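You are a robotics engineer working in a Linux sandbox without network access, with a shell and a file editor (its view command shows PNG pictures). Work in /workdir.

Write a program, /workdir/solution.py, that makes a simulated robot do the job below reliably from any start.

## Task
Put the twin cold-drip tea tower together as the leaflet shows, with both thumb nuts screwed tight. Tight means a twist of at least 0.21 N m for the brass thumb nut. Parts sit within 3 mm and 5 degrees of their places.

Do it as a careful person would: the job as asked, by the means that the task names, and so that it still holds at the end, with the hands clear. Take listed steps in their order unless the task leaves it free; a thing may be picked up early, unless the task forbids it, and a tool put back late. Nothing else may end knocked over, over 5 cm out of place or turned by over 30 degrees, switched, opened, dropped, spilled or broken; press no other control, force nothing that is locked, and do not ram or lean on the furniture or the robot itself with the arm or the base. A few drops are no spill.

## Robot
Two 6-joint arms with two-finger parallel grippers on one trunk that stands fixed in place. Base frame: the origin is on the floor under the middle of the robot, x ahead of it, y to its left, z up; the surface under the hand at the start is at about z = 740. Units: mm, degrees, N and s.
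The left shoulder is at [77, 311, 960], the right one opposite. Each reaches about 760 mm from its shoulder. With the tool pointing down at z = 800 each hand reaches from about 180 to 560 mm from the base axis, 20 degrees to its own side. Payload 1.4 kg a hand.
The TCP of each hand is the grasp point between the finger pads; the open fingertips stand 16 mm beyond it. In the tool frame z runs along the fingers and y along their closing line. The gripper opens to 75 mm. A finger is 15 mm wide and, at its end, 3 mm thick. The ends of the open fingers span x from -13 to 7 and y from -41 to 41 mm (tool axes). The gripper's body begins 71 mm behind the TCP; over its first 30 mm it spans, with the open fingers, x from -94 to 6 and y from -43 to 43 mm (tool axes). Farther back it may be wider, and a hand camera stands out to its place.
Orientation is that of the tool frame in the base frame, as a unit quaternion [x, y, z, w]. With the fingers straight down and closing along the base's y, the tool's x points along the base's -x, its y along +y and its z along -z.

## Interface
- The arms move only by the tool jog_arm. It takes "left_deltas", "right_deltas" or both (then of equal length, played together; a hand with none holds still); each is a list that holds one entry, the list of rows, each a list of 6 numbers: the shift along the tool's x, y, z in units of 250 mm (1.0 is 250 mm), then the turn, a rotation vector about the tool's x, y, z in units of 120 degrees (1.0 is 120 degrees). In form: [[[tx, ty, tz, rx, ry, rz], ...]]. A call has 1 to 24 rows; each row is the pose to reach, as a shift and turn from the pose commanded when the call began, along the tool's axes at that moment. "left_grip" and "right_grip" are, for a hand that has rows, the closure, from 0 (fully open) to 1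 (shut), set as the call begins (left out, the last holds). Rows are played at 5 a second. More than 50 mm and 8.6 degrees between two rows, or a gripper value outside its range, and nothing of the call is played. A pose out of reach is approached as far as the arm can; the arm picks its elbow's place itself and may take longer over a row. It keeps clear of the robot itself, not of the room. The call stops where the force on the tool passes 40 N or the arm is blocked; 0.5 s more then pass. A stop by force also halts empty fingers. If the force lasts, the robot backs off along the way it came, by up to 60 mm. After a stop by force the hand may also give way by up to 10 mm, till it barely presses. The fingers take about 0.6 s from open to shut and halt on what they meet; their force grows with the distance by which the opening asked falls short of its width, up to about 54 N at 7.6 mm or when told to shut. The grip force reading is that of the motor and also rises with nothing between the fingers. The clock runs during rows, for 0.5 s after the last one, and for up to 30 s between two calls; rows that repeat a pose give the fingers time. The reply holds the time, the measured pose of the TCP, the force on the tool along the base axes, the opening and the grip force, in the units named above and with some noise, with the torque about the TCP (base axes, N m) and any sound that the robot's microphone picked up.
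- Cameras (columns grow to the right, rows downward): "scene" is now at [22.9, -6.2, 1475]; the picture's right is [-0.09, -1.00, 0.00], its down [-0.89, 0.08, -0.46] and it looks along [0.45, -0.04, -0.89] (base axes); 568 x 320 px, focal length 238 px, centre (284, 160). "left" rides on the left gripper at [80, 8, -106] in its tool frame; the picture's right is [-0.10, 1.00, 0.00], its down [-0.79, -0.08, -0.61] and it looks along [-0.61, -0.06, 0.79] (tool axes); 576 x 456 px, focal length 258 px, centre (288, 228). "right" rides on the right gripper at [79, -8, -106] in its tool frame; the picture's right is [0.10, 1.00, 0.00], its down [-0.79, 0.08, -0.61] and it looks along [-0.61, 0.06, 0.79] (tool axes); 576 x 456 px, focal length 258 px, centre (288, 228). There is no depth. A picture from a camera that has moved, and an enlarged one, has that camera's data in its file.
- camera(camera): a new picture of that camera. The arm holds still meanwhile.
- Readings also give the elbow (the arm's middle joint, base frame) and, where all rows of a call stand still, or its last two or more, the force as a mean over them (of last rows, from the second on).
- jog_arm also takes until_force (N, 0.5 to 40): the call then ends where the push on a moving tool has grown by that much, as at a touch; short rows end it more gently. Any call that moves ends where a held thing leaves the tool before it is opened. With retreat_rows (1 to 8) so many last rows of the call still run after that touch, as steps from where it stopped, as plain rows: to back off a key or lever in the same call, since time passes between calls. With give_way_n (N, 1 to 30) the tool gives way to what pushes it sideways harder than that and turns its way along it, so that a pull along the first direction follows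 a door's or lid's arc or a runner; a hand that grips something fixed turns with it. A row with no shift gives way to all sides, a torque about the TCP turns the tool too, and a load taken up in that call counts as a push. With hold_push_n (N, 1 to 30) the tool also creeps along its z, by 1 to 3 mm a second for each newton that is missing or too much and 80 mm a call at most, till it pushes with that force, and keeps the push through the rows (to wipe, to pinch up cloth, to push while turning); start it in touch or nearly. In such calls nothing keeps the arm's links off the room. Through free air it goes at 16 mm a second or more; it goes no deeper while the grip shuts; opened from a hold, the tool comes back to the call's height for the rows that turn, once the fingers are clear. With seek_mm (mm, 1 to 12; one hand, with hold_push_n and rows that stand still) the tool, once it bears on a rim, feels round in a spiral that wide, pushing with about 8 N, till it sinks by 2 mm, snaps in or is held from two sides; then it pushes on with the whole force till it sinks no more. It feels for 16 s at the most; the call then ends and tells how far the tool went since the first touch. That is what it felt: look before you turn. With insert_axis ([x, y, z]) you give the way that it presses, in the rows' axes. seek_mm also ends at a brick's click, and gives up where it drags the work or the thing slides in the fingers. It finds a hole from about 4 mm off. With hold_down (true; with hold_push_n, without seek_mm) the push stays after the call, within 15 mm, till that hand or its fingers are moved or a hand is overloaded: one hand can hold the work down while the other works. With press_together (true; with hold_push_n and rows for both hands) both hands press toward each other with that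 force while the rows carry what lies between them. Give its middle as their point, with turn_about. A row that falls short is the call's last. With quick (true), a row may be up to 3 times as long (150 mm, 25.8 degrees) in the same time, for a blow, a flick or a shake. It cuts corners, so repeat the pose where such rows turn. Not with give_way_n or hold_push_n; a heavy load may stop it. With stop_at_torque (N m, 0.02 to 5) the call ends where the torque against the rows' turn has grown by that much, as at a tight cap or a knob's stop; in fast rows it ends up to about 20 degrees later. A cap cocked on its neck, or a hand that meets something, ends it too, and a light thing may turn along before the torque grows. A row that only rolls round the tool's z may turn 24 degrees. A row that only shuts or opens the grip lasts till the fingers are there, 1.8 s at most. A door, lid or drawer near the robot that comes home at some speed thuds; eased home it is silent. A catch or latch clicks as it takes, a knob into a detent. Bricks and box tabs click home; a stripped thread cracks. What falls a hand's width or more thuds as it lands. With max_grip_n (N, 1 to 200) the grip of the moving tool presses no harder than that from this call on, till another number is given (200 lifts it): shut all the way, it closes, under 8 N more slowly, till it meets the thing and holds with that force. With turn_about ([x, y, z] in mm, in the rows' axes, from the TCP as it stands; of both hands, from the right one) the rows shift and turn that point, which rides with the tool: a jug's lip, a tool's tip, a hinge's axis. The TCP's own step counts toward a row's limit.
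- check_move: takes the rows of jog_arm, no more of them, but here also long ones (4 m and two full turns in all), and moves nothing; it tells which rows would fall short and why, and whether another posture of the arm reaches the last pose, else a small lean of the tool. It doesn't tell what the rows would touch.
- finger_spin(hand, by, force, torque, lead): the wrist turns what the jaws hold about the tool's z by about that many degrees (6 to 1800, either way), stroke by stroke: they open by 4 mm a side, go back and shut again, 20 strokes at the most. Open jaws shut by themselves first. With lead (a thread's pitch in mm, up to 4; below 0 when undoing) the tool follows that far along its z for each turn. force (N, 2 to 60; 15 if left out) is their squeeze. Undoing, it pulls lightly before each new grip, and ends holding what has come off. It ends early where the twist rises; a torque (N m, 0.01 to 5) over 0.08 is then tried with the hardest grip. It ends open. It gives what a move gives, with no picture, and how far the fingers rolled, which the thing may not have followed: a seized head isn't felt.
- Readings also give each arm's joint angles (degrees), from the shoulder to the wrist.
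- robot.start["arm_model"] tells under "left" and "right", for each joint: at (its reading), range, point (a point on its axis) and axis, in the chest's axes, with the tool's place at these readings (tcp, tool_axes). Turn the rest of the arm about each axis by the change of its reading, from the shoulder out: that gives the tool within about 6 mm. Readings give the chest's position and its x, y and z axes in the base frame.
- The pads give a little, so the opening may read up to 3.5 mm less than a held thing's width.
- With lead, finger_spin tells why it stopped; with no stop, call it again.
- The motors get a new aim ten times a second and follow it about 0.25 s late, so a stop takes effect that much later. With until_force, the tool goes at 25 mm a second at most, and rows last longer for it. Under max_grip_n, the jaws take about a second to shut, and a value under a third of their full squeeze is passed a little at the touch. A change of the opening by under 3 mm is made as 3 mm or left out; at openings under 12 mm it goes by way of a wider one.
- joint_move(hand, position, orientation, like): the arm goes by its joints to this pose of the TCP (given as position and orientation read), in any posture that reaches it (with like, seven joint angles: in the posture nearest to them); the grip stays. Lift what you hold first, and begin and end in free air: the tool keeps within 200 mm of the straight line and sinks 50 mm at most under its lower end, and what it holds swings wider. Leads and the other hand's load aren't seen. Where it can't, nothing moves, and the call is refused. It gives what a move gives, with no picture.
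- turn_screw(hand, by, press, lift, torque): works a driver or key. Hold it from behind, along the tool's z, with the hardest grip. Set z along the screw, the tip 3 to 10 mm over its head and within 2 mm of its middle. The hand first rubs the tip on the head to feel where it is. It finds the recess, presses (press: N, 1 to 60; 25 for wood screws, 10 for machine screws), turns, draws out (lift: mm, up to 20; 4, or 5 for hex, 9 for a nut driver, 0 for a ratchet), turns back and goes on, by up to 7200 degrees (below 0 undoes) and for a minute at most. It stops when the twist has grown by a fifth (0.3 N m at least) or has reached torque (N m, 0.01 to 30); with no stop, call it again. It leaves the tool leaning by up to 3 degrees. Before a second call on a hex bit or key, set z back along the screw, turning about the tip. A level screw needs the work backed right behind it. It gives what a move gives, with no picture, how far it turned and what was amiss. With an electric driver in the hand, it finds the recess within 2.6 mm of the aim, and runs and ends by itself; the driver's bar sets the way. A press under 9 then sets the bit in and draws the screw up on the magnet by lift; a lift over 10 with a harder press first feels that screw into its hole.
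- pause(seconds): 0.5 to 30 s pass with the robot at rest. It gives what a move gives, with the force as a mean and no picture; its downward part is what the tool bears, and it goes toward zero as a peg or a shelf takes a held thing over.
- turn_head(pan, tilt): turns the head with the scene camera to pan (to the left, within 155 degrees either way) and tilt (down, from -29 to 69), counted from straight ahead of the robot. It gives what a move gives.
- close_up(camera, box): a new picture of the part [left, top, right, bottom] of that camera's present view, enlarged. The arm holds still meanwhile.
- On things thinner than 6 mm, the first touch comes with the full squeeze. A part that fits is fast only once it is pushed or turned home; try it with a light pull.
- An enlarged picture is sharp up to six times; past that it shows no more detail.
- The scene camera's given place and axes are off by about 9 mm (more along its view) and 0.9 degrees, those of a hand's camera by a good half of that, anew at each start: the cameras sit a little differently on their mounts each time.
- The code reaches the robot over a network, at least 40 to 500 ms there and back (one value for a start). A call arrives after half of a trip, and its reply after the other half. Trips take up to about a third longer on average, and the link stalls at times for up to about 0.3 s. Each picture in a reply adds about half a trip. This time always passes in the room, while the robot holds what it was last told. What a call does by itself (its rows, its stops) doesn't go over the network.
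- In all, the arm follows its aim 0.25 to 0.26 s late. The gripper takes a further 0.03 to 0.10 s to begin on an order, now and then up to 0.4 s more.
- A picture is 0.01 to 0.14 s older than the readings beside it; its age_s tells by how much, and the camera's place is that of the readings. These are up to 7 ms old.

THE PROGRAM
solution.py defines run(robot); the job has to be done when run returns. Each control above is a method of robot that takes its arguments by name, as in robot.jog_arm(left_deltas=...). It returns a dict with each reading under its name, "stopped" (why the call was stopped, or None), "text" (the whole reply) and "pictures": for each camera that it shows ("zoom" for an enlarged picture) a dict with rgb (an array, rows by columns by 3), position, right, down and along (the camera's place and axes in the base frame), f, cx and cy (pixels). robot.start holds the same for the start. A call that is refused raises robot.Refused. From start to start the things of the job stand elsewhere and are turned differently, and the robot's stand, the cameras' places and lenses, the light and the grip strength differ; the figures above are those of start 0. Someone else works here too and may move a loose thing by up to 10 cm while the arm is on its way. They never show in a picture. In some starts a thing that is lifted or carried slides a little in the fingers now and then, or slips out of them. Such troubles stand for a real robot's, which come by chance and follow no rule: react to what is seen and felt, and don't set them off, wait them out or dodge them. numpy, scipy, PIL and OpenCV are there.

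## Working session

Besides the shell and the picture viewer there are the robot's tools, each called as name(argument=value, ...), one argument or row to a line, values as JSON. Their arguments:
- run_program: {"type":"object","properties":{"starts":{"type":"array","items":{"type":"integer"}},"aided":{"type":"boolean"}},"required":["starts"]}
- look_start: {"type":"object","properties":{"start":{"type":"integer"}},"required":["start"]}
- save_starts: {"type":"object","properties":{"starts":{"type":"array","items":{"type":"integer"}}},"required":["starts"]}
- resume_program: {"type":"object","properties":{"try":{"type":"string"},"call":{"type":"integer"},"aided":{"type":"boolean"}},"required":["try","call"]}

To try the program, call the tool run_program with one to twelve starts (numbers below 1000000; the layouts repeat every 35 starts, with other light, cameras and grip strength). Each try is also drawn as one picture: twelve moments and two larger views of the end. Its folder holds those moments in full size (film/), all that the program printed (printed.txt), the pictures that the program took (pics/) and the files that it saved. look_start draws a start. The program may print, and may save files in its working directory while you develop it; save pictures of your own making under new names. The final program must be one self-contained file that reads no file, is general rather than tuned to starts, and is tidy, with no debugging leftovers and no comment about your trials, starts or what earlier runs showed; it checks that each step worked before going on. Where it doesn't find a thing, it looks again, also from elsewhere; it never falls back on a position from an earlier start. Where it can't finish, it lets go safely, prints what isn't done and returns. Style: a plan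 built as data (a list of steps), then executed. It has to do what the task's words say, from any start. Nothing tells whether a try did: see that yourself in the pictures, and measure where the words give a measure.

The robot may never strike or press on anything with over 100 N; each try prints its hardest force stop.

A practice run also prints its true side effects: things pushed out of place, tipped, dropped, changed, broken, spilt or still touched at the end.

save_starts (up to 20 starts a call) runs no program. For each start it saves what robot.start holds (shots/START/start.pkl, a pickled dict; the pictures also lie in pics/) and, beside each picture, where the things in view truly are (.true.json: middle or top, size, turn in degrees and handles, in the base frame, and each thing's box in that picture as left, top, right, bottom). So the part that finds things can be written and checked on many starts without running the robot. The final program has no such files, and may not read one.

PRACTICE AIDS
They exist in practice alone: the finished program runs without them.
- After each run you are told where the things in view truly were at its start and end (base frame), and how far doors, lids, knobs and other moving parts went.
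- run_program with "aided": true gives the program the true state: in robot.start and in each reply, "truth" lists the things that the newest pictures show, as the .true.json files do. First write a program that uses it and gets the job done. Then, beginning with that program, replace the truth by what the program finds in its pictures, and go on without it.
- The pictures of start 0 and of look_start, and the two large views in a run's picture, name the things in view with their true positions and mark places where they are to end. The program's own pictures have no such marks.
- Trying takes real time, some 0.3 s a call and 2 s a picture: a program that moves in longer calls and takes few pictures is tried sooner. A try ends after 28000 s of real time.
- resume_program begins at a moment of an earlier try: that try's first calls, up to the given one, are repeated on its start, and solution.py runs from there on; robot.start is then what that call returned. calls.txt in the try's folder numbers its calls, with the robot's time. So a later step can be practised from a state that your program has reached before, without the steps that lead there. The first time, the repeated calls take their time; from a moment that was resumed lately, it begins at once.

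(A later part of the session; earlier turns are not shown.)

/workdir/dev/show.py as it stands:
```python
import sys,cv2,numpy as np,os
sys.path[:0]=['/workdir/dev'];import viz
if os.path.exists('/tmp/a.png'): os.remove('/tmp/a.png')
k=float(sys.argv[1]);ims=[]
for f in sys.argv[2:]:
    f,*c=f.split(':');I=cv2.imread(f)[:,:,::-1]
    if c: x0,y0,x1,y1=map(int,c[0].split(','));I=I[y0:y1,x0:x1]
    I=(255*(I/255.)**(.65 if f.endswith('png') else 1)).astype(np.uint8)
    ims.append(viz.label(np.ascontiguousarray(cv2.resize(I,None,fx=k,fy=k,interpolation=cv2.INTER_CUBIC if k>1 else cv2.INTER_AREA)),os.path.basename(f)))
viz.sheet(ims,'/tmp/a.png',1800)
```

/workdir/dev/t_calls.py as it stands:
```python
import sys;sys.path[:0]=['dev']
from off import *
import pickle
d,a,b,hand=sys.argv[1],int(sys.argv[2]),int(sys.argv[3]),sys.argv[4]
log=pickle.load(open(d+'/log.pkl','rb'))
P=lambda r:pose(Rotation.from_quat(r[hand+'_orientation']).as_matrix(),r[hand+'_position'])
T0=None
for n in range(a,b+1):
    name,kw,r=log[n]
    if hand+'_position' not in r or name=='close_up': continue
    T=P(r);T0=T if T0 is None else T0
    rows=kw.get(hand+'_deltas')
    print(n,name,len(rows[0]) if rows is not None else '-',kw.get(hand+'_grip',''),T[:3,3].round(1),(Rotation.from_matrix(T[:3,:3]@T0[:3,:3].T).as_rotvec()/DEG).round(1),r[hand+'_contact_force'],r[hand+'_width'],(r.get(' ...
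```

```bash
cd /workdir; cat src/50_rig.py; grep -n "" runs/042_start452/out.txt | sed -n '180,345p' | grep -v "locate\|doubt\| head \|flipped" | cut -c1-170; ls runs/042_start452/v | tail -70 | tr '\n' ' '
```

```text
# ---------------------------------------------------------------------------- hands and cameras

FULL_WIDTH, EMPTY = 75.0, 5.0
PARKED = np.array([-100, -10, 105, 80, 90, 0]) * DEG
ROW_SHIFT, ROW_TURN = 44.0, 7.8 * DEG
LAG = np.array([0.2, 0.3, 0.4, 0.45, 0.15, 0.25]) * DEG
MOST_BIAS = np.array([0.9, 1.3, 1.3, 3, 2, 3]) * DEG


class Trouble(Exception):
    """Something did not work as meant."""


class Blocked(Trouble):
    """A move was stopped."""


def camera_pose(picture):
    u, _, v = np.linalg.svd(np.transpose([picture["right"], picture["down"], picture["along"]]))
    return pose(u @ v, picture["position"])


class Hand(Linkage):
    """One arm: what its motors read, what they were last told, and what it holds."""

    def __init__(self, name, start):
        super().__init__(1 if name == "left" else -1)
        self.name, self.q, self.aim, self.drift = name, None, None, 0
        self.held, self.grip, self.origin = None, None, None
        self.note(start)
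        self.aim, self.bias, self.in_step = self.q, np.zeros(6), False
        self.lens, self.eye_error = start["pictures"][name], np.eye(4)
        self.mount = inverse(self.forward(self.q)) @ camera_pose(self.lens)
        self.body, self.fingers = hand_shape(self.side), [finger_shape(side) for side in SIDES]
        self.finger_skins = [finger.skin(8) for finger in self.fingers]
        self.skins = [(link, shape.skin(32), 14) for link, shape in LINK_SHAPES.items()] + [(6, self.body.skin(15), 4)]

    def note(self, reply):
        T = pose(Rotation.from_quat(reply[self.name + "_orientation"]).as_matrix(), reply[self.name + "_position"])
        q = self.backward(T)
        if np.isnan(q).any():
            q = np.delete(reply[self.name + "_joint angles"], 2) * DEG
        if self.q is not None and abs(q[0] - self.q[0]) > 0.06 * DEG:
            self.drift = np.sign(self.aim[0] - q[0])
        self.q, self.width = q, reply[self.name + "_width"]

    def tool(self):
        return self.true_frames(self.q, self.drift)[6]

    def wanted(self):
        """The pose that the arm was last meant to take; its aim lies beyond that by the bias."""
        return self.true_frames(self.aim - self.bias)[6]

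    def efforts(self, way):
        """How many rows' worth each step between the postures is."""
        poses = self.forward(way)
        steps = inverse(poses[:-1]) @ poses[1:]
        return np.max([np.linalg.norm(steps[:, :3, 3], axis=1) / ROW_SHIFT, Rotation.from_matrix(steps[:, :3, :3]).magnitude() / ROW_TURN,
                       np.abs(np.diff(way, axis=0)).max(1) / (12 * DEG)], 0)

    def eye(self):
        return self.tool() @ self.mount @ self.eye_error

    def parts(self):
        frames = self.true_frames(self.q, self.drift)
        return ([Thing(shape, frames[link]) for link, shape in LINK_SHAPES.items()] + [Thing(self.body, frames[6])]
                + [Thing(finger, frames[6] @ shift(0, side * self.width / 2, 0)) for side, finger in zip(SIDES, self.fingers)])

    def load(self):
        return apply(self.grip, self.held.shape.skin(12)) if self.held else None

    def points(self, q, width, load=None):
        """Points on the arm's surface at each posture, and the extra room that each is to be given."""
        frames = self.true_frames(q).astype(np.float32)
        skins = self.skins + [(6, skin + (0, side * width / 2, 0), 0) for side, skin in zip(SIDES, self.finger_skins)]
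        if load is not None:
            skins = skins + [(6, load, 0)]
        points = np.concatenate([apply(frames[:, link], skin).astype(np.float32) for link, skin, _ in skins], 1)
        return points, np.concatenate([np.full(len(skin), room, np.float32) for _, skin, room in skins])


def clearance(points, extra, things, enough, floor=-np.inf):
    """For each set of points, its least distance from the things and the floor, up to what is enough."""
    gaps = np.minimum(points[..., 2] - floor - extra, enough)
    flat, flat_gaps, flat_extra = points.reshape(-1, 3), gaps.reshape(-1), np.tile(extra, len(points))
    x, y, z = np.ascontiguousarray(flat.T)
    for thing in things:
        corners = thing.corners()
        low, high = corners.min(0) - enough - 14, corners.max(0) + enough + 14
        near = np.flatnonzero((z < high[2]) & (y > low[1]) & (y < high[1]) & (x > low[0]) & (x < high[0]))
        if len(near):
            planes, local = thing.planes().astype(np.float32), flat[near].T
            depth = np.min([(solid[:, :3] @ local + solid[:, 3:]).max(0) for solid in planes], 0)
            flat_gaps[near] = np.minimum(flat_gaps[near], depth - flat_extra[near])
    return gaps.min(1)


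class Rig:
    """The robot's controls, in calibrated terms, and the things known to be around it."""

    def __init__(self, robot):
        self.robot, self.things, self.fences, self.base, self.map = robot, [], [], None, None
        self.lost, self.refuted, self.barred, self.leads, self.caddy_load, self.trestle = set(), [], [], [], [], []
        self.random, self.variety = np.random.default_rng(0), 0.0
        self.hands = [Hand(name, robot.start) for name in ("left", "right")]
        self.head_lens, self.head_error, self.head_swing = robot.start["pictures"]["scene"], np.eye(4), np.zeros(6)

    def call(self, control, **arguments):
        try:
            reply = getattr(self.robot, control)(**arguments)
        except self.robot.Refused as refusal:
            raise Trouble(f"{control} was refused: {refusal}") from None
        if "left_position" in reply:
            for hand in self.hands:
                hand.note(reply)
                if hand.held:
                    hand.held.T = hand.tool() @ hand.grip
        return reply

    def play(self, hand, postures, opening=None, **options):
        """Plays one row for each posture. The opening, in mm, is set as the first row begins."""
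        if np.isnan(postures).any():
            raise Trouble(f"a move is out of the {hand.name} arm's reach")
        if not hand.in_step and np.any(postures != hand.aim):
            self.catch_up(hand)
        way = np.vstack([hand.aim, postures])
        postures = np.vstack([np.linspace(a, b, int(0.93 * effort) + 2)[1:] for a, b, effort in zip(way, way[1:], hand.efforts(way))])
        for first in range(0, len(postures), 24):
            part = np.array(postures[first:first + 24])
            steps = inverse(hand.forward(hand.aim)) @ hand.forward(part)
            rows = np.c_[steps[:, :3, 3] / 250, Rotation.from_matrix(steps[:, :3, :3]).as_rotvec() / (120 * DEG)]
            if opening is not None:
                options[hand.name + "_grip"] = float(np.clip(1 - opening / FULL_WIDTH, 0, 1))
            before, hand.aim = hand.aim, part[-1]
            try:
                reply = self.call("jog_arm", **{hand.name + "_deltas": [rows.tolist()]}, **options)
            except Trouble:
                hand.aim = before
                raise
            if reply["stopped"] or "out of reach" in reply["text"] or np.abs(hand.aim - hand.q).max() > 12 * DEG:
                hand.aim, hand.in_step = hand.q, False
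                raise Blocked(reply["stopped"] or f"the {hand.name} arm fell short")
            if hand.held and hand.width < EMPTY:
                raise Trouble(f"the {hand.held.kind} has slipped out of the fingers")
        return reply

    def catch_up(self, hand):
        """Makes the arm's present pose its aim, which is unknown at the start and after a stop. If refused, it is tried again later."""
        T = hand.forward(hand.q)
        hand.aim, hand.bias = hand.q, np.zeros(6)
        with contextlib.suppress(Trouble):
            self.call("joint_move", hand=hand.name, position=T[:3, 3].tolist(),
                      orientation=Rotation.from_matrix(T[:3, :3]).as_quat().tolist(), like=np.insert(hand.q / DEG, 2, 0).tolist())
            hand.in_step = True

    def rows_along(self, hand, way):
        """Postures for rows that follow a dense way and ease off at both of its ends."""
        effort = np.r_[0, np.cumsum(hand.efforts(way) + 1e-9)]
        count = int(effort[-1]) + 3
        speeds = np.minimum(1, 0.35 * np.minimum(np.arange(count) + 1, count - np.arange(count)))
        marks = np.cumsum(speeds) / speeds.sum() * effort[-1]
        return np.transpose([np.interp(marks, effort, angles) for angles in way.T])

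    def swing(self, hand, corners, opening=None):
        """Moves through the postures, straight in joint angles."""
        corners = [hand.aim] + list(corners)
        legs = [self.rows_along(hand, np.linspace(a, b, 30)) for a, b in zip(corners, corners[1:])]
        return self.play(hand, np.vstack(legs), opening)

    def other(self, hand):
        return self.hands[hand is self.hands[0]]

    def holder(self, thing):
        return next((hand for hand in self.hands if hand.held is thing), None)

    def tower(self):
        return [thing for thing in self.things if thing.seat is not None]

    def loose(self):
        return [thing for thing in self.things if thing.seat is None]

    def obstacles(self, hand):
        return [thing for thing in self.things if thing is not hand.held] + self.fences + self.other(hand).parts()

    def room(self, hand, q, width, obstacles, load=None, enough=30):
        """Clearance at each posture; far below zero beyond the joints' range. Gaps to the arm's own body count double."""
        gaps, good = np.full(len(q), -99.0), np.flatnonzero(leeway(q) > 0)
        upper_arm, wrist = Thing(LINK_SHAPES[1], np.eye(4)), len(hand.skins[0][1]) + len(hand.skins[1][1])
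        for first in range(0, len(good), 200):
            chunk = good[first:first + 200]
            points, extra = hand.points(q[chunk], width, load)
            from_shoulder = apply(inverse(hand.true_frames(q[chunk])[:, 1]).astype(np.float32), points[:, wrist:])
            gaps[chunk] = np.min([clearance(points, extra, obstacles, enough, TABLE),
                                  2 * clearance(points[:, wrist:], extra[wrist:] + 2, [DECK, TRUNK], enough / 2),
                                  2 * clearance(from_shoulder, extra[wrist:], [upper_arm], enough / 2)], 0)
        return gaps

    def route(self, hand, goal, width, margin=30):
        """Postures that lead to the goal with room to spare; near a tight end less room will do."""
        obstacles, load = self.obstacles(hand), hand.load()
        ends = np.clip([hand.aim, goal], LIMITS[0] + 1e-3, LIMITS[1] - 1e-3)
        end_rooms, end_places = self.room(hand, ends, width, obstacles, load, margin), hand.forward(ends)[:, :3, 3]

        def free(a, b):
            way = np.linspace(a, b, int(np.abs(b - a).max() / (2 * DEG)) + 3)
            away = np.linalg.norm(hand.forward(way)[:, None, :3, 3] - end_places, axis=2)
            needed = np.minimum((end_rooms - 2 + 0.25 * np.maximum(away - 20, 0)).min(1), margin - 1)
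            return all((self.room(hand, way[k::4], width, obstacles, load, margin) >= needed[k::4]).all() for k in (2, 0, 1, 3))

        if free(*ends):
            return [goal]
        tools = hand.true_frames(ends)[:, 6]
        offsets = [[0, 0, up] - back * T[:3, 2] for T in tools for up in (0, 50, 110, 180, 260) for back in (0, 50, 110)]
        vias = np.vstack([hand.angles_for(moved(np.repeat(tools, 15, 0), offsets)),
                          ends.mean(0) + self.random.normal(size=(150, 6)) * (np.abs(ends[1] - ends[0]) / 2 + 25 * DEG), [PARKED]])
        nodes = np.vstack([ends, vias[self.room(hand, vias, width, obstacles, load, margin) >= min(margin - 1, end_rooms.min())]])
        lengths = np.abs((nodes[:, None] - nodes) * (1.3, 1.3, 1, 0.8, 0.7, 0.6)).max(2) + 0.25
        lengths[0, 1] = lengths[1, 0] = np.inf
        proven = set()
        for _ in range(250):
            before = dijkstra(lengths, indices=1, return_predecessors=True)[1]
            if before[0] < 0:
                break
            chain = [0]
            while chain[-1] != 1:
                chain.append(before[chain[-1]])
            for a, b in zip(chain, chain[1:]):
                if (a, b) not in proven and not free(nodes[a], nodes[b]):
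                    lengths[a, b] = lengths[b, a] = np.inf
                    break
                proven.add((a, b))
            else:
                return list(nodes[chain[1:-1]]) + [goal]
        if margin > 12:
            return self.route(hand, goal, width, margin / 2)
        raise Trouble(f"no free way for the {hand.name} arm")

    def travel(self, hand, goal, opening=None, margin=30):
        if np.abs(goal - hand.aim).max() > 0.1 * DEG or opening is not None:
            self.swing(hand, self.route(hand, goal, max(hand.width, opening or 0), margin), opening)
            hand.bias = np.zeros(6)

    def glide(self, hand, T, pace=10, **options):
        """Moves the tool straight to a pose by about the pace, in mm, for each row."""
        start = hand.wanted()
        twist = twist_of(inverse(start) @ T)
        count = int(max(np.linalg.norm(twist[:3]) / pace, np.linalg.norm(twist[3:]) / (0.3 * pace * DEG))) + 1
        way = hand.angles_for(np.array([blend(start, T, share) for share in np.r_[1:count + 1, count] / count]))
        if leeway(way).min() < -1:
            raise Trouble(f"a straight move is out of the {hand.name} arm's reach")
        return self.play(hand, way + hand.bias, **options)

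    def settle(self, hand, T, back, tolerance, points=((0, 0, 0),), tries=6):
        """Comes up to a pose from behind, again and again, till friction lets the tool's points stop close enough."""
        goal = hand.angles_for(T)
        away = np.clip(7 * (hand.angles_for(moved(T, 2 * back)) - goal), -5 * DEG, 5 * DEG)
        flips = np.where(np.abs(away) < 0.8 * DEG, list(itertools.product((1, -1), repeat=6)), 1)
        aways = flips * np.sign(away) * np.maximum(np.abs(away), 1.2 * DEG)
        away = aways[self.room(hand, goal + aways, hand.width, self.obstacles(hand), hand.load(), 5).argmax()]
        NOTE("   flipped", bool((away != aways[0]).any()))
        if not hand.bias.any():
            hand.bias = -LAG * np.sign(away)
        for attempt in range(tries):
            self.play(hand, goal + hand.bias + np.outer([0.7, 1, 1, 0.75, 0.5, 0.3, 0.13, 0, 0], away))
            misses = apply(hand.tool(), points) - apply(T, points)
            miss = np.linalg.norm(misses - 0.7 * np.outer(misses @ back, back), axis=1).max()
            if miss < tolerance * (1 + 0.15 * attempt):
                break
            hand.bias = np.clip(hand.bias + (0.55 if attempt else 0.8) * np.clip(goal - hand.q, -DEG, DEG), -MOST_BIAS, MOST_BIAS)
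            if attempt and misses.mean(0) @ back > 6:
                raise Blocked(f"something is in the {hand.name} hand's way")

    def set_opening(self, hand, opening, **options):
        self.play(hand, hand.aim[None], opening, **options)

    def turn_head(self, pan, tilt):
        self.call("turn_head", pan=pan, tilt=tilt)
        self.head_lens = self.call("camera", camera="scene")["pictures"]["scene"]

    def eye(self, hand):
        """Pose of a hand's camera, or of the head's for no hand."""
        return hand.eye() if hand else camera_pose(self.head_lens) @ self.head_error

    def pixels(self, hand, points):
        lens, local = hand.lens if hand else self.head_lens, apply(inverse(self.eye(hand)), points)
        return local[:, :2] / np.maximum(local[:, 2:], 1) * lens["f"] + (lens["cx"], lens["cy"])

    def snap(self, hand, box):
        return self.call("close_up", camera=hand.name if hand else "scene", box=[int(v) for v in box])["pictures"]["zoom"]

    def look(self, hand, points=None, border=8):
        """A view from a hand's camera or the head's, enlarged so that the points fill it."""
        size = np.array((hand.lens if hand else self.head_lens)["rgb"].shape[1::-1])
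        pixels = np.array([(0, 0), size]) if points is None else np.clip(self.pixels(hand, points), 0, size)
        span = size * np.clip(((np.ptp(pixels, axis=0) + 2 * border) / size).max(), 1 / 6, 1)
        low = np.clip((pixels.min(0) + pixels.max(0) - span) / 2, 0, size - span)
        picture = self.snap(hand, np.r_[low, low + span].round())
        return self.view(hand, picture["rgb"], picture["f"], (picture["cx"], picture["cy"]), camera_pose(picture))

    def view(self, hand, rgb, f, centre, given, turn=np.eye(4)):
        parts = [DECK] + [part for h in self.hands for part in h.parts()]
        blockers = grown(planes_of(parts), 2 if hand else 4) @ self.eye(hand) @ turn
        view = View(rgb, f, centre, blockers[blockers[..., 3].max(1) > 0])
        view.hand, view.given, view.turn, view.stances = hand, given, turn, {h: (tuple(h.q), h.drift) for h in self.hands}
        return view


class Fit(Adjustment):
    """An adjustment whose cameras ride on the robot. Reaches tell for some things by how many mm they may be off."""

    def __init__(self, rig, reaches=(), calibrated=True):
        super().__init__()
        self.rig, self.reaches, self.jitter = rig, {rig.base: 0.25, **dict(reaches)}, (0.12 if calibrated else 0.06) * DEG
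        self.tools, self.cameras, self.arms, self.anchors = {}, {}, {}, {}
        self.head = self.node(np.eye(4), np.c_[spread(0.6, 0.05), rig.head_swing] if calibrated else spread((7, 7, 11), 0.8))
        for hand in rig.hands:
            root = self.node(hand.trunk @ hand.links[0], spread(0.3, 0.02) if calibrated else spread((12, 4, 4), (0.3, 0.7, 0)))
            eye = self.node(hand.eye_error, spread(0.35, 0.05) if calibrated else spread(2.8, 0.45))
            joints = np.full(6, 0.04) if calibrated else np.array([1.0, 0.4, 0.8, 2.8, 1.5, 1.9])
            self.arms[hand] = root, eye, self.unknowns(6), self.unknowns(6), joints * DEG, FLEX * (0 if calibrated else 0.3)

    def tool(self, hand, view):
        key = hand, view.stances[hand]
        if key not in self.tools:
            root, _, offsets, flexes, offset_sigmas, flex_sigmas = self.arms[hand]
            q, noise = np.array(key[1][0]), self.unknowns(6)
            node, torques = Node(root, inverse(hand.links[0])), hand.weight_torques(q)
            for j, step in enumerate(hand.steps(hand.true_angles(q, key[1][1]))):
                basis = np.outer(np.eye(6)[3 + AXES[j]] * hand.signs[j], [offset_sigmas[j], flex_sigmas[j] * torques[j], self.jitter])
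                node = Node(node, step, np.array([offsets[j], flexes[j], noise[j]]), basis)
            self.tools[key] = Node(node, FLANGE)
        return self.tools[key]

    def camera(self, view):
        if view not in self.cameras:
            if view.hand:
                mount = Node(self.tool(view.hand, view), inverse(view.hand.forward(np.array(view.stances[view.hand][0]))) @ view.given)
                node = under(mount, self.arms[view.hand][1])
            else:
                node = Node(None, view.given @ self.rig.head_error, self.head.columns, self.head.basis)
            self.cameras[view] = Node(node, view.turn)
        return self.cameras[view]

    def anchor(self, thing):
        """The node of a thing, with the freedom that its situation leaves it. A held thing's is in the tool frame."""
        if thing not in self.anchors:
            reach, holder, parent, T = self.reaches.get(thing, 2.0), self.rig.holder(thing), None, thing.T
            about = pose(spin(2, heading(T))[:3, :3], thing.centre())
            if holder:
                about, T, doubts = np.eye(4), holder.grip, spread((reach, 0.7, reach), (0.25 * reach, 1.2 * reach, 0.25 * reach))
            elif thing is self.rig.base:
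                doubts = spread((reach, reach, 0), (0, 0, reach / 3))
            elif thing.seat is not None:
                parent, T = self.anchor(self.rig.base), inverse(self.rig.base.T) @ T
                about, doubts = T, spread(reach / 3, reach / (10 if thing.kind == "shelf" else 3))
                if thing.kind == "nut":
                    doubts = spread((0.2, 0.2, reach / 2), 0)
            elif thing.kind == "shelf":
                doubts = spread((reach, reach, min(reach, 5)), (min(reach, 5), min(reach / 2, 3), reach / 2))
            elif thing.kind in BULKY:
                doubts = spread((reach, reach, 0), (0, 0, reach / 2))
            elif standing(T) and (T[2, 3] < TABLE + 14 or thing.kind == "nut"):
                doubts = spread((reach, reach, min(reach, 3) if thing.kind in ("tank", "chamber") else 0.5), (0.7, 0.7, 0))
            else:
                doubts = spread((reach, reach, min(reach, 2.5)), 1.5 * reach)
            self.anchors[thing] = Node(self.node(about, doubts, parent), inverse(about) @ T)
        return self.anchors[thing]

    def place(self, thing, view):
        holder = self.rig.holder(thing)
        return under(self.tool(holder, view), self.anchor(thing)) if holder else self.anchor(thing)

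    def spot(self, view, thing, **options):
        others = planes_of(t for t in self.rig.things if t is not thing)
        return self.see(view, self.camera(view), self.place(thing, view), thing.shape, others, **options)

    def spot_tower(self, view, without=(), **options):
        """Fits all that is built so far as one shape."""
        shape, built = Shape(), [thing for thing in self.rig.tower() if thing not in without]
        for thing in built:
            shape.join(thing.shape, inverse(self.rig.base.T) @ thing.T)
        others = planes_of(t for t in self.rig.things if t not in built)
        return self.see(view, self.camera(view), self.anchor(self.rig.base), shape, others, slack=0.25, **options)

    def commit(self):
        """Makes the estimate what is known of the things."""
        if self.rig.base in self.anchors:
            change = self.pose(self.anchors[self.rig.base]) @ inverse(self.rig.base.T)
            for thing in self.rig.tower():
                thing.T = change @ thing.T
        for thing, node in self.anchors.items():
            holder, thing.T = self.rig.holder(thing), self.pose(node)
            if holder:
                holder.grip, thing.T = thing.T, holder.tool() @ thing.T

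    def trim_head(self):
        """Takes over what the estimate tells of the head's swing about the base, and leaves that much less doubt of it."""
        rig, k = self.rig, self.head.columns[-1]
        rig.head_error = rig.head_error @ nudge(rig.head_swing * self.x[k])
        rig.head_swing = rig.head_swing * max(self.covariance()[k, k] ** 0.25, 0.06 * DEG / np.linalg.norm(rig.head_swing[3:]))

    def adopt(self):
        """Makes the estimate the robot's calibration."""
        self.rig.head_error = self.rig.head_error @ self.pose(self.head)
        for hand, (root, eye, offsets, flexes, offset_sigmas, flex_sigmas) in self.arms.items():
            hand.trunk, hand.eye_error = self.pose(root) @ inverse(hand.links[0]), self.pose(eye)
            hand.offsets, hand.flex = hand.offsets + offset_sigmas * self.x[offsets], hand.flex + flex_sigmas * self.x[flexes]
180:STEP 5 fit part: flask at 45 mm along, 17 mm up
181:  #191 grasp right 27.42 11.17 [366.5 -610.61 739.98] [40 58 3] 40.00 [-0.5 1.86 42.3] [465.36 -40.28 757]
184:  #195 confirm fl:0.79/142 | fl:0.65/16
185:  #195 confirmed [64.95 11.26 -0.14 -0.97 0.07 -0]
186:fit part: flask at 45 mm along, 17 mm up: the flask has moved
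187:  #202 tower 2 0.83 457 [0.16 -0.19 0 0 0 -0.08]
188:  #202 grasp right 27.85 10.70 [431.45 -599.35 739.88] [40 58 3] 30.00 [-1.45 0.39 42.6] [465.36 -40.28 757]
191:  #205 confirm fl:0.81/205 | fl:0.73/45
192:  #205 confirmed [1.5 -0.09 0.18 0.18 -0.31 -0]
194:  #209 at grasp [0.59 0.21 -0.6 -0.08 0.04 0.26]
195:  #210 shut [-0.14 -0.28 -0.17 0.17 -0.09 0.43] 56.60
196:  #212 tower 2 0.86 408 [0.26 -0.25 0 0 0 -0.05]
199:  #216 sight fl:0.77/161 TW:0.68/129 | fl:0.70/26 TW:0.84/586
205:  #224 sight fl:0.80/150 TW:0.73/125 | fl:0.73/25 TW:0.84/563
208:  #224 hover 1.39 6.13 [-1.28 -0.56 11.13 -0.01 -0.01 -0.21]
212:  #229 sight fl:0.77/153 TW:0.74/123 | fl:0.73/25 TW:0.83/558
215:  #229 hover 0.31 4.73 [-0.16 -0.26 9.73 0.17 -0.14 -0.24]
216:  #230 lower 0 2.50 height 1.86 [-0.23 -0.17 1.86 -0.01 -0.14 -0.22] [-0.1 -0.3 0.4]
219:  #232 sight fl:0.89/144 TW:0.81/116 | fl:0.00/8 TW:0.85/544
222:  #232 entered? [0.39 1.17] 5.00
223:  #232 home? 0.39 1.17
226:  #237 seated TW:0.85/142 fl:0.88/193 | TW:0.87/577 fl:0.88/84
227:  #237 seated 1.10 0.62 [-0.78 -0.39 0.62 0.14 -0.3 -0]
228:CK done 5 [#237 t456 real531 cpu40 246MB]
229:STEP 6 fit part: shelf at 0 mm along, 122 mm up
230:  #237 grasp left 15.55 7.32 [294.17 257 751.77] [14 56 6] 36.00 [3.53 -0 18.85] [595 450 740]
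233:  #243 confirm sh:0.91/161 | sh:0.96/123
234:  #243 confirmed [0.23 -0.05 -0.13 0.95 0.02 -0.01]
236:  #247 at grasp [-0.88 -0.97 0.35 0.06 0.2 0.09]
237:  #248 shut [-1.11 -0.74 0.49 0.03 0.02 0.02] 55.10
241:  #255 put down [-0.5 -0.44 -0.19 -0.14 0.15 0.07]
242:  #258 grasp left -3.31 5.59 [595.6 450.29 740] [14 56 6] 56.00 [125.97 -0 17.36] [466.29 -85.13 862]
245:  #261 confirm sh:0.95/185 | sh:0.95/262
246:  #261 confirmed [-0.24 0.35 -0.32 0.17 0.01 0.08]
248:  #265 at grasp [0.44 -0.12 -0.47 0.41 0.2 -0.27]
249:  #266 shut [-0.62 0.85 -0.04 0.03 -0.21 -0.16] 55.50
250:  #268 tower 2 0.85 436 [0.11 -0.27 0 0 0 0.05]
253:  #271 sight sh:0.91/199 TW:0.91/229 | sh:0.96/99 TW:0.88/157
259:  #279 sight sh:0.95/199 TW:0.91/250 | sh:0.95/97 TW:0.95/162
262:  #279 hover 29.20 1.06 [21.88 -13.39 138.62 1.11 -2.25 2.94]
266:  #287 sight sh:0.95/199 TW:0.90/257 | sh:0.92/98 TW:0.91/162
269:  #287 hover 29.63 2.51 [21.62 -14.6 139.12 1.02 -2.73 2.78]
273:  #295 sight sh:0.95/199 TW:0.91/244 | sh:0.93/98 TW:0.91/166
276:  #295 hover 30.34 0.95 [21.89 -15.29 137.89 1.14 -2.56 2.82]
277:  #296 lower 135.00 139.50 height 142.72 [21.35 -15.58 139.83 -0.96 -1.5 3.09] [1.8 12.5 7.1]
278:  #298 lower 135.00 139.50 height 142.38 [21.15 -14.78 139.17 0.26 -1.64 3.43] [1 11.2 6]
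279:  #300 lower 135.00 139.50 height 142.36 [20.58 -15.3 139.69 0.42 -1.35 3.52] [0.7 11.5 6.7]
282:  #302 sight sh:0.96/199 TW:0.89/220 | sh:0.93/110 TW:0.91/170
285:  #302 entered? [31.35 142.98] 142.00
288:  #304 sight sh:0.96/199 TW:0.87/244 | sh:0.91/110 TW:0.92/166
294:  #312 sight sh:0.95/197 TW:0.87/241 | sh:0.92/118 TW:0.89/169
297:  #312 hover 32.27 1.55 [22.2 -16.6 138.12 1.04 -2.75 3.36]
301:  #320 sight sh:0.95/198 TW:0.83/254 | sh:0.90/114 TW:0.88/170
304:  #320 hover 32.57 0.69 [22.32 -16.52 137.38 1.19 -2.68 3.55]
308:  #328 sight sh:0.96/197 TW:0.84/242 | sh:0.95/121 TW:0.84/167
311:  #328 hover 32.80 2.02 [22.16 -17 137.93 0.89 -3.09 3.52]
312:  #329 lower 135.00 139.50 height 143.10 [22.31 -17.17 139.69 -1.04 -1.78 3.63] [-0.3 12.3 5.7]
313:  #331 lower 135.00 139.50 height 143.23 [21.71 -16.78 139.73 0.05 -1.79 3.58] [0.7 11.7 6.2]
314:  #333 lower 135.00 139.50 height 143.02 [21.32 -17.69 140.12 -0.6 -1.5 3.57] [2.3 11.2 5.5]
317:  #335 sight sh:0.96/199 TW:0.87/216 | sh:0.91/279 TW:0.86/170
320:  #335 entered? [32.44 143.09] 142.00
323:  #337 sight sh:0.96/199 TW:0.83/245 | sh:0.91/279 TW:0.89/163
329:  #345 sight sh:0.96/199 TW:0.82/248 | sh:0.91/279 TW:0.79/167
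332:  #345 hover 31.02 0.89 [22.39 -14.35 137.42 1.81 -2.75 3.5]
336:  #353 sight sh:0.96/197 TW:0.83/247 | sh:0.91/278 TW:0.77/168
339:  #353 hover 31.55 0.94 [22.41 -14.92 137.51 1.66 -2.73 3.59]
343:  #361 sight sh:0.96/197 TW:0.77/249 | sh:0.92/278 TW:0.79/167
0205_confirm.jpg 0205_confirm.pkl 0216_sight.jpg 0216_sight.pkl 0224_sight.jpg 0224_sight.pkl 0229_sight.jpg 0229_sight.pkl 0232_sight.jpg 0232_sight.pkl 0237_seated.jpg 0237_seated.pkl 0243_confirm.jpg 0243_confirm.pkl 0261_confirm.jpg 0261_confirm.pkl 0271_sight.jpg 0271_sight.pkl 0279_sight.jpg 0279_sight.pkl 0287_sight.jpg 0287_sight.pkl 0295_sight.jpg 0295_sight.pkl 0302_sight.jpg 0302_sight.pkl 0304_sight.jpg 0304_sight.pkl 0312_sight.jpg 0312_sight.pkl 0320_sight.jpg 0320_sight.pkl 0328_sight.jpg 0328_sight.pkl 0335_sight.jpg 0335_sight.pkl 0337_sight.jpg 0337_sight.pkl 0345_sight.jpg 0345_sight.pkl 0353_sight.jpg 0353_sight.pkl 0361_sight.jpg 0361_sight.pkl 0368_sight.jpg 0368_sight.pkl 0370_sight.jpg 0370_sight.pkl 0378_sight.jpg 0378_sight.pkl 0386_sight.jpg 0386_sight.pkl 0394_sight.jpg 0394_sight.pkl 0401_sight.jpg 0401_sight.pkl 0403_sight.jpg 0403_sight.pkl 0411_sight.jpg 0411_sight.pkl 0419_sight.jpg 0419_sight.pkl 0427_sight.jpg 0427_sight.pkl 0434_sight.jpg 0434_sight.pkl 0436_sight.jpg 0436_sight.pkl 0444_sight.jpg 0444_sight.pkl 
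```

```bash
cd /workdir; python3 dev/t_calls.py runs/042_start452 266 282 left 2>&1 | cut -c1-260; python3 dev/t_calls.py runs/042_start452 444 456 left 2>&1 | cut -c1-260; ls runs/042_start452/film; cat src/40_arm.py | head -70
```

```text
266 jog_arm 1 1.0 [469.8 485.4 753.8] [0. 0. 0.] [-0.1, 1.1, 1.5] 55.5 
267 jog_arm 6  [464.3 483.3 782. ] [-0.9  2.1  0.5] [-3.0, -3.2, -1.5] 55.5 
269 jog_arm 24  [ 468.8   56.4 1038.4] [  2.4   1.4 -71.5] [-2.7, 6.9, 1.1] 55.5 
272 jog_arm 9  [ 469.3   57.7 1022.8] [ -1.3   0.6 -71.4] [0.8, 8.2, 0.4] 55.5 
273 jog_arm 9  [ 468.8   57.  1020.3] [ -1.6   1.4 -71.1] [1.7, 9.9, 2.4] 55.5 
274 jog_arm 9  [ 470.7   56.9 1020.3] [ -1.3   1.2 -71.6] [2.5, 10.3, 3.0] 55.5 
275 jog_arm 9  [ 469.5   56.8 1020.4] [ -1.4   1.3 -71.4] [1.1, 9.4, 2.4] 55.5 
276 jog_arm 9  [ 470.    56.8 1020.2] [ -1.3   1.1 -71.3] [-6.6, 10.8, -2.2] 55.5 
277 jog_arm 9  [ 470.1   56.6 1020.3] [ -1.4   1.2 -71.3] [2.4, 10.1, 2.4] 55.5 
280 jog_arm 9  [ 469.5   55.8 1021.2] [ -1.7   1.6 -71.1] [1.4, 10.5, 0.5] 55.5 
281 jog_arm 9  [ 470.2   55.3 1021.8] [ -1.3   1.2 -71.3] [1.5, 10.3, 1.6] 55.5 
282 jog_arm 9  [ 469.5   55.7 1021.8] [ -1.3   1.  -71. ] [1.0, 10.8, 2.2] 55.5 
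445 jog_arm 10  [ 469.9   40.7 1030.9] [0. 0. 0.] [-0.2, 9.5, 1.8] 55.5 
446 jog_arm 9  [ 469.9   40.4 1031.2] [-0.2  0.1  0. ] [-0.6, 10.0, 0.6] 55.5 
447 jog_arm 9  [ 469.9   39.5 1033.4] [-0.5 -0.1 -0.1] [0.4, 8.6, 1.8] 55.5 
448 jog_arm 9  [ 469.3   39.1 1032.3] [-0.3 -0.3  0.2] [1.1, 10.2, 0.5] 55.5 
449 jog_arm 9  [ 469.7   38.9 1034.2] [-0.5 -0.2  0.2] [0.0, 9.4, 0.9] 55.5 
450 jog_arm 9  [ 469.7   38.8 1038.2] [-0.9 -0.6  0. ] [-2.1, 9.4, 2.0] 55.5 
451 jog_arm 1 1.0 [ 469.7   38.8 1038.2] [-0.9 -0.6  0. ] [-1.0, 9.8, 2.6] 55.5 
452 jog_arm 15  [ 469.7   38.8 1038.1] [-0.9 -0.6 -0. ] [-1.2, 9.3, 1.7] 55.5 
453 jog_arm 1 1.0 [ 469.7   38.8 1038. ] [-0.9 -0.6 -0. ] [-1.4, 9.7, 1.8] 55.5 
454 joint_move -  [ 470.5   42.2 1036.5] [-0.6 -0.4  0.1] [-1.6, 1.0, 0.3] 55.5 
455 jog_arm 15  [ 498.7   83.1 1002.4] [0.8 1.  7.4] [7.7, 1.1, -5.9] 55.5 
456 jog_arm 1 1.0 [ 499.1   83.6 1001.2] [0.9 1.2 7.7] [1.7, -0.7, -1.4] 55.5 
00_0s.png
01_36s.png
02_65s.png
03_116s.png
04_177s.png
05_220s.png
06_310s.png
07_389s.png
08_534s.png
09_740s.png
10_824s.png
11_962s.png


# ---------------------------------------------------------------------------- the arms

LIMITS = np.array([[-148, -88, 24, -88, 6, -118], [173, 118, 175, 88, 174, 118]]) * DEG
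AXES = (2, 1, 1, 1, 2, 0)
STRAIGHT = np.array([0, 0, 90, 0, 90, 0]) * DEG
FLANGE = shift(166.3, 0, -44) @ spin(1, 90 * DEG)
MASSES = np.array([0, 1.47, 0.98, 0.47, 0.4, 0.7])
MASS_CENTRES = np.array([(0, 0, 0), (0, 0, 132), (122, 0, 54), (55, 0, 0), (35, 0, 0), (80, 0, 0)])
FLEX = np.array([0, 0.04, 0.08, 0.2, 0.5, 0]) * DEG
SLOP = np.array([0, 0.05, 0, 0.08, 0.05, 0]) * DEG
STIFFNESS = np.array([80, 80, 80, 10, 10, 10.0])
PLAY = np.array([0.115, 0, 0, 0, 0, 0]) * DEG


class Linkage:
    """Kinematics of one arm as its motors count, and the calibrated way from there to the true pose."""

    def __init__(self, side):
        self.links = pose(at=[(60, 300 * side, 960), (20, 0, 0), (0, 0, 264), (245, 0, 60), (74, 0, 0), (0, 0, 0)])
        self.side, self.signs = side, np.array([-side, 1, 1, 1, side, -side])
        self.trunk, self.offsets, self.flex = np.eye(4), np.zeros(6), FLEX.copy()

    def steps(self, q):
        angles = (q - STRAIGHT) * self.signs
        return [self.links[j] @ spin(AXES[j], angles[..., j]) for j in range(6)]

    def frames(self, q):
        """Poses of the six links and the tool."""
        return np.stack(list(itertools.accumulate(self.steps(q) + [FLANGE], np.matmul)), -3)

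    def forward(self, q):
        return self.frames(q)[..., 6, :, :]

    def backward(self, T):
        """Joint angles for tool poses; not a number where a pose is out of reach."""
        wrist = (T @ inverse(FLANGE))
        x, y, z = np.moveaxis(wrist[..., :3, 3] - self.links[0, :3, 3], -1, 0)
        azimuth = np.arctan2(y, x)
        M = spin(2, -azimuth) @ wrist
        pitch = np.arctan2(-M[..., 2, 0], M[..., 0, 0])
        yaw, roll = np.arcsin(np.clip(M[..., 1, 0], -1, 1)), np.arctan2(-M[..., 1, 2], M[..., 1, 1])
        out, up = np.hypot(x, y) - 20 - 74 * np.cos(pitch), z + 74 * np.sin(pitch)
        upper, fore, span = 264, np.hypot(245, 60), np.hypot(out, up)
        with np.errstate(invalid="ignore", divide="ignore"):
            shoulder = np.arctan2(out, up) - np.arccos((upper ** 2 + span ** 2 - fore ** 2) / (2 * upper * span))
            elbow = np.pi + np.arctan2(60, 245) - np.arccos((upper ** 2 + fore ** 2 - span ** 2) / (2 * upper * fore))
        return np.stack([-self.side * azimuth, shoulder, elbow, pitch - shoulder - elbow + np.pi / 2,
                         np.pi / 2 + self.side * yaw, -self.side * roll], -1)

    def weight_torques(self, q):
        frames = self.frames(q)[..., :6, :3, :]
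        centres = (frames @ np.c_[MASS_CENTRES, np.ones(6)][..., None])[..., 0]
        beyond = np.triu(np.ones((6, 6))) * MASSES
        levers = beyond @ centres - beyond.sum(1)[:, None] * frames[..., 3]
        axes = (frames[..., :3] @ np.eye(3)[list(AXES)][..., None])[..., 0] * self.signs[:, None]
        return (axes * np.cross(levers, -9.81e-3 * UP)).sum(-1)

    def strain(self, q, force, moment=(0, 0, 0)):
        """How far the joints have to be aimed beyond their angles for the tool to exert a force and a moment (N m)."""
        frames = self.frames(q)
        axes = (frames[..., :6, :3, :3] @ np.eye(3)[list(AXES)][..., None])[..., 0] * self.signs[:, None]
        levers = (frames[..., 6:, :3, 3] - frames[..., :6, :3, 3]) / 1000
        return (axes * (np.cross(levers, force) + moment)).sum(-1) / STIFFNESS

    def true_angles(self, q, drift=0):
        torques = self.weight_torques(q)
        return q + self.offsets + self.flex * torques + SLOP * np.tanh(torques / 0.05) - PLAY * drift
```

```bash
cd /workdir; python3 dev/show.py 1 runs/042_start452/v/0279_sight.jpg runs/042_start452/film/$(ls runs/042_start452/film | sed -n 8p); grep -n "" runs/042_start420/out.txt | grep -v "locate\|doubt\| head \|flipped" | awk -F: '$1>520' | cut -c1-170 | tail -110
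```

```text
878:  #747 found nut [450 194.93 763.86] 86.79 [0.7 0.49 58] 1.23
879:  #749 grasp left 10.78 5.68 [457.91 196.09 764.3] [11 30 9] 70.00 [8.17 2.19 14.08] [347.3 71.77 993.5]
882:  #752 confirm nu:0.25/143 | nu:0.42/60
883:fit part: nut at 112 mm along, 254 mm up: the nut is not where it was
884:  #759 tower 2 0.84 720 [0.23 0.35 0 0 0 -0.01]
885:  #759 lead nut [459.68 218.65 762.86] 86.74 [0.51 0.03 31] 0.38
886:  #759 lead nut [459.68 218.65 762.86] 93.26 [0.51 0.01 31] 0.36
887:  #759 lead nut [491.55 411.64 754.7] 90.15 [1 -0.52 16] 0.13
888:  #759 lead nut [500.82 419.99 754.7] 89.82 [1 -0.58 16] 0.07
889:  #759 searching {'nut': 1} [450 194.93 778.86]
890:  #761 lead nut [453.05 173.78 762.16] 99.15 [0.73 0.52 55] 0.94
891:  #761 lead nut [453.05 173.78 762.16] 80.85 [0.73 0.51 55] 0.94
892:  #761 lead nut [432.72 318.52 763.24] 99.60 [0.67 0.45 63] 0.89
893:  #761 lead nut [438.98 272.43 762.79] 99.37 [0.61 0.39 57] 0.85
894:  #761 lead nut [431.92 321.84 763.91] 80.69 [0.66 0.44 64] 0.84
895:  #761 lead nut [431.92 321.84 763.91] 99.31 [0.66 0.44 64] 0.84
896:  #761 lead nut [452.76 174.76 762.98] 98.68 [0.7 0.48 58] 0.80
897:  #761 lead nut [452.76 174.76 762.98] 81.32 [0.7 0.48 58] 0.79
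898:  #761 lead nut [435.68 296.66 762.35] 80.46 [0.62 0.44 63] 0.74
899:  #761 lead nut [452.98 174.2 762.57] 99.66 [0.67 0.34 55] 0.58
900:  #761 lead nut [452.98 174.2 762.57] 80.34 [0.67 0.34 55] 0.58
901:  #761 lead nut [431.86 315.96 762.74] 94.81 [0.51 0.32 64] 0.27
902:  #761 searching {'nut': 1} [459.68 218.65 777.86]
903:  #764 found nut [269.31 270.16 754.68] 89.53 [0.87 0.38 33] 1.53
906:  #770 confirm nu:0.60/121 | nu:0.28/66
907:  #770 confirmed [0.56 2.05 1.58 -0.79 2.53 0.03]
908:fit part: nut at 112 mm along, 254 mm up: no hand can take the nut to its place
909:  #777 tower 2 0.84 720 [0.25 0.33 0 0 0 -0.02]
910:  #777 gone nut [270.67 272.46 753.78] 0.44 32
911:  #777 lead nut [460.3 226.03 763.16] 89.55 [0.54 -0.08 31] 0.30
912:  #777 lead nut [460.3 226.03 763.16] 90.45 [0.54 -0.09 31] 0.30
913:  #777 lead nut [457.72 217.9 762.35] 86.95 [0.53 0.07 33] 0.26
914:  #777 lead nut [498.88 418.37 754.71] 90.15 [0.99 -0.47 16] 0.18
915:  #777 lead nut [491.58 411.67 754.71] 90.21 [1 -0.52 16] 0.14
916:  #777 lead nut [487.91 408.29 754.7] 89.84 [1 -0.57 16] 0.09
917:  #777 searching {'nut': 1} [460.3 226.03 778.16]
918:  #780 found nut [340.16 189.38 754.81] 93.44 [0.74 0.78 55] 1.64
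919:  #782 grasp left 4.32 3.52 [339.32 197.33 754.33] [13.5 30 6] 130.00 [4.6 -0 9.64] [266 -68.07 754.7]
922:  #786 confirm nu:0.28/139 | nu:0.64/72
923:fit part: nut at 112 mm along, 254 mm up: the nut is not where it was
924:  #794 tower 2 0.85 720 [0.24 0.43 0 0 0 -0.04]
925:  #794 lead nut [459.75 218.39 762.74] 84.85 [0.51 0.02 36] 0.43
926:  #794 lead nut [459.75 218.39 762.74] 95.15 [0.51 -0 36] 0.41
927:  #794 lead nut [460.21 226.95 762.97] 90.07 [0.55 -0.05 31] 0.34
928:  #794 lead nut [460.42 226.77 762.8] 90.10 [0.54 -0.08 31] 0.31
929:  #794 lead nut [460.42 226.77 762.8] 89.90 [0.54 -0.08 31] 0.31
930:  #794 lead nut [491.57 411.62 754.7] 90.15 [1 -0.52 16] 0.14
931:  #794 lead nut [500.82 419.99 754.7] 89.90 [1 -0.56 16] 0.10
932:  #794 searching {'nut': 1} [340.16 189.38 769.81]
933:  #797 found nut [278.66 212.77 754.23] 93.45 [0.7 0.61 56] 1.34
936:  #803 confirm nu:0.61/115 | nu:0.38/65
937:  #803 confirmed [-0.56 6.51 -1.7 -0.16 -3.27 -0.09]
938:fit part: nut at 112 mm along, 254 mm up: no hand can take the nut to its place
939:  #810 tower 2 0.84 720 [0.27 0.23 0 0 0 -0.01]
940:  #810 gone nut [280.89 206.4 755.32] 0.46 34
941:  #810 lead nut [461.21 227.16 763.12] 96.44 [0.51 -0.04 31] 0.31
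942:  #810 lead nut [460.38 226.97 763.03] 91.54 [0.51 -0.05 31] 0.30
943:  #810 lead nut [457.87 217.75 762.17] 84.74 [0.57 -0.03 41] 0.28
944:  #810 lead nut [457.87 217.75 762.17] 95.26 [0.57 -0.04 41] 0.28
945:  #810 lead nut [487.93 408.27 754.7] 89.93 [1 -0.55 16] 0.11
946:  #810 searching {'nut': 1} [461.21 227.16 778.12]
947:  #813 found nut [339.99 195.02 754.58] 94.96 [0.86 0.3 32] 1.21
950:  #820 confirm nu:0.69/115 | nu:0.45/64
951:  #820 confirmed [3.81 2.28 -4.86 0.08 0.84 -0.03]
952:fit part: nut at 112 mm along, 254 mm up: no hand can take the nut to its place
953:  #828 tower 2 0.84 720 [0.27 0.28 0 0 0 -0.02]
954:  #828 grasp left -9.24 0.26 [337.52 197.58 750.26] [13.5 30 6] 120.00 [5.2 -0 10.5] [316 -168.07 754.7]
957:  #832 confirm nu:0.27/141 | nu:0.46/61
958:fit part: nut at 112 mm along, 254 mm up: the nut is not where it was
959:  #840 tower 2 0.84 720 [0.29 0.31 0 0 0 -0.04]
960:  #840 lead nut [460.4 227.17 762.89] 91.51 [0.55 -0.06 30] 0.32
961:  #840 lead nut [460.19 226.11 763.15] 90.32 [0.53 -0.08 31] 0.29
962:  #840 lead nut [458.6 217.84 762.2] 83.11 [0.53 -0.02 40] 0.26
963:  #840 lead nut [456.67 217.54 762.47] 95.72 [0.51 -0.02 37] 0.20
964:  #840 lead nut [491.56 411.64 754.7] 90.16 [1 -0.49 16] 0.17
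965:  #840 lead nut [487.91 408.3 754.7] 89.92 [1 -0.55 16] 0.11
966:  #840 searching {'nut': 1} [338.24 189.65 766.06]
967:  #843 found nut [295.8 361.93 754.69] 95.70 [0.88 0.38 38] 1.63
968:  #845 grasp left -0.13 1.54 [296.54 354.01 753.9] [13.5 30 6] 130.00 [4.6 -0 9.64] [316 -168.07 754.7]
971:  #848 confirm nu:0.34/62 | nu:0.43/39
972:fit part: nut at 112 mm along, 254 mm up: the nut is not where it was
973:  #855 tower 2 0.84 720 [0.29 0.41 0 0 0 -0.05]
974:  #855 lead nut [461.71 225.97 763.13] 76.55 [0.69 -0 30] 0.52
975:  #855 lead nut [460.3 226.8 763.03] 90.51 [0.55 -0.04 31] 0.35
976:  #855 lead nut [460.14 226.84 763.07] 89.61 [0.53 -0.03 31] 0.33
977:  #855 lead nut [458.91 217.9 762.49] 83.79 [0.53 -0.01 41] 0.27
978:  #855 lead nut [458.91 217.9 762.49] 96.21 [0.53 -0.03 41] 0.25
979:  #855 lead nut [491.57 411.63 754.7] 90.18 [1 -0.54 16] 0.12
980:  #855 lead nut [487.92 408.29 754.7] 89.99 [1 -0.58 16] 0.08
981:  #855 searching {'nut': 1} [295.8 361.93 769.69]
982:  #857 found nut [205.77 347.33 753.85] 84.94 [0.7 0.68 50] 1.41
985:  #862 confirm nu:0.62/119 | nu:0.31/33
986:  #862 confirmed [1.5 -1.43 -4.53 0.45 -5.99 0.01]
987:fit part: nut at 112 mm along, 254 mm up: no hand can take the nut to its place
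988:  #869 tower 2 0.84 720 [0.26 0.25 0 0 0 -0.01]
991:fit part: nut at 112 mm along, 254 mm up: the nut is not where it was
992:  #880 tower 2 0.84 720 [0.26 0.2 0 0 0 0]
993:  #880 lead nut [459.83 218.53 762.74] 86.47 [0.51 0.04 32] 0.40
994:  #880 lead nut [459.83 218.53 762.74] 93.53 [0.51 0.02 32] 0.39
995:  #880 lead nut [460.5 226.13 762.98] 88.64 [0.52 -0.08 31] 0.28
996:  #880 lead nut [491.51 411.66 754.7] 90.12 [0.99 -0.49 16] 0.16
997:  #880 lead nut [491.54 411.66 754.7] 90.16 [1 -0.53 16] 0.12
998:  #880 lead nut [487.89 408.32 754.7] 89.88 [1 -0.58 16] 0.08
999:  #880 searching {'nut': 1} [203.93 351.69 767.78]
1000:  #883 found nut [272.68 271.81 754.63] 99.99 [0.75 0.63 50] 1.51
1003:  #890 confirm nu:0.64/121 | nu:0.31/26
1004:  #890 confirmed [1.24 1.1 2.37 1.16 -8.48 0.01]
1005:fit part: nut at 112 mm along, 254 mm up: no hand can take the nut to its place
1006:GAVE UP
1007:END [#893 t1603 real1998 cpu185 283MB]
```

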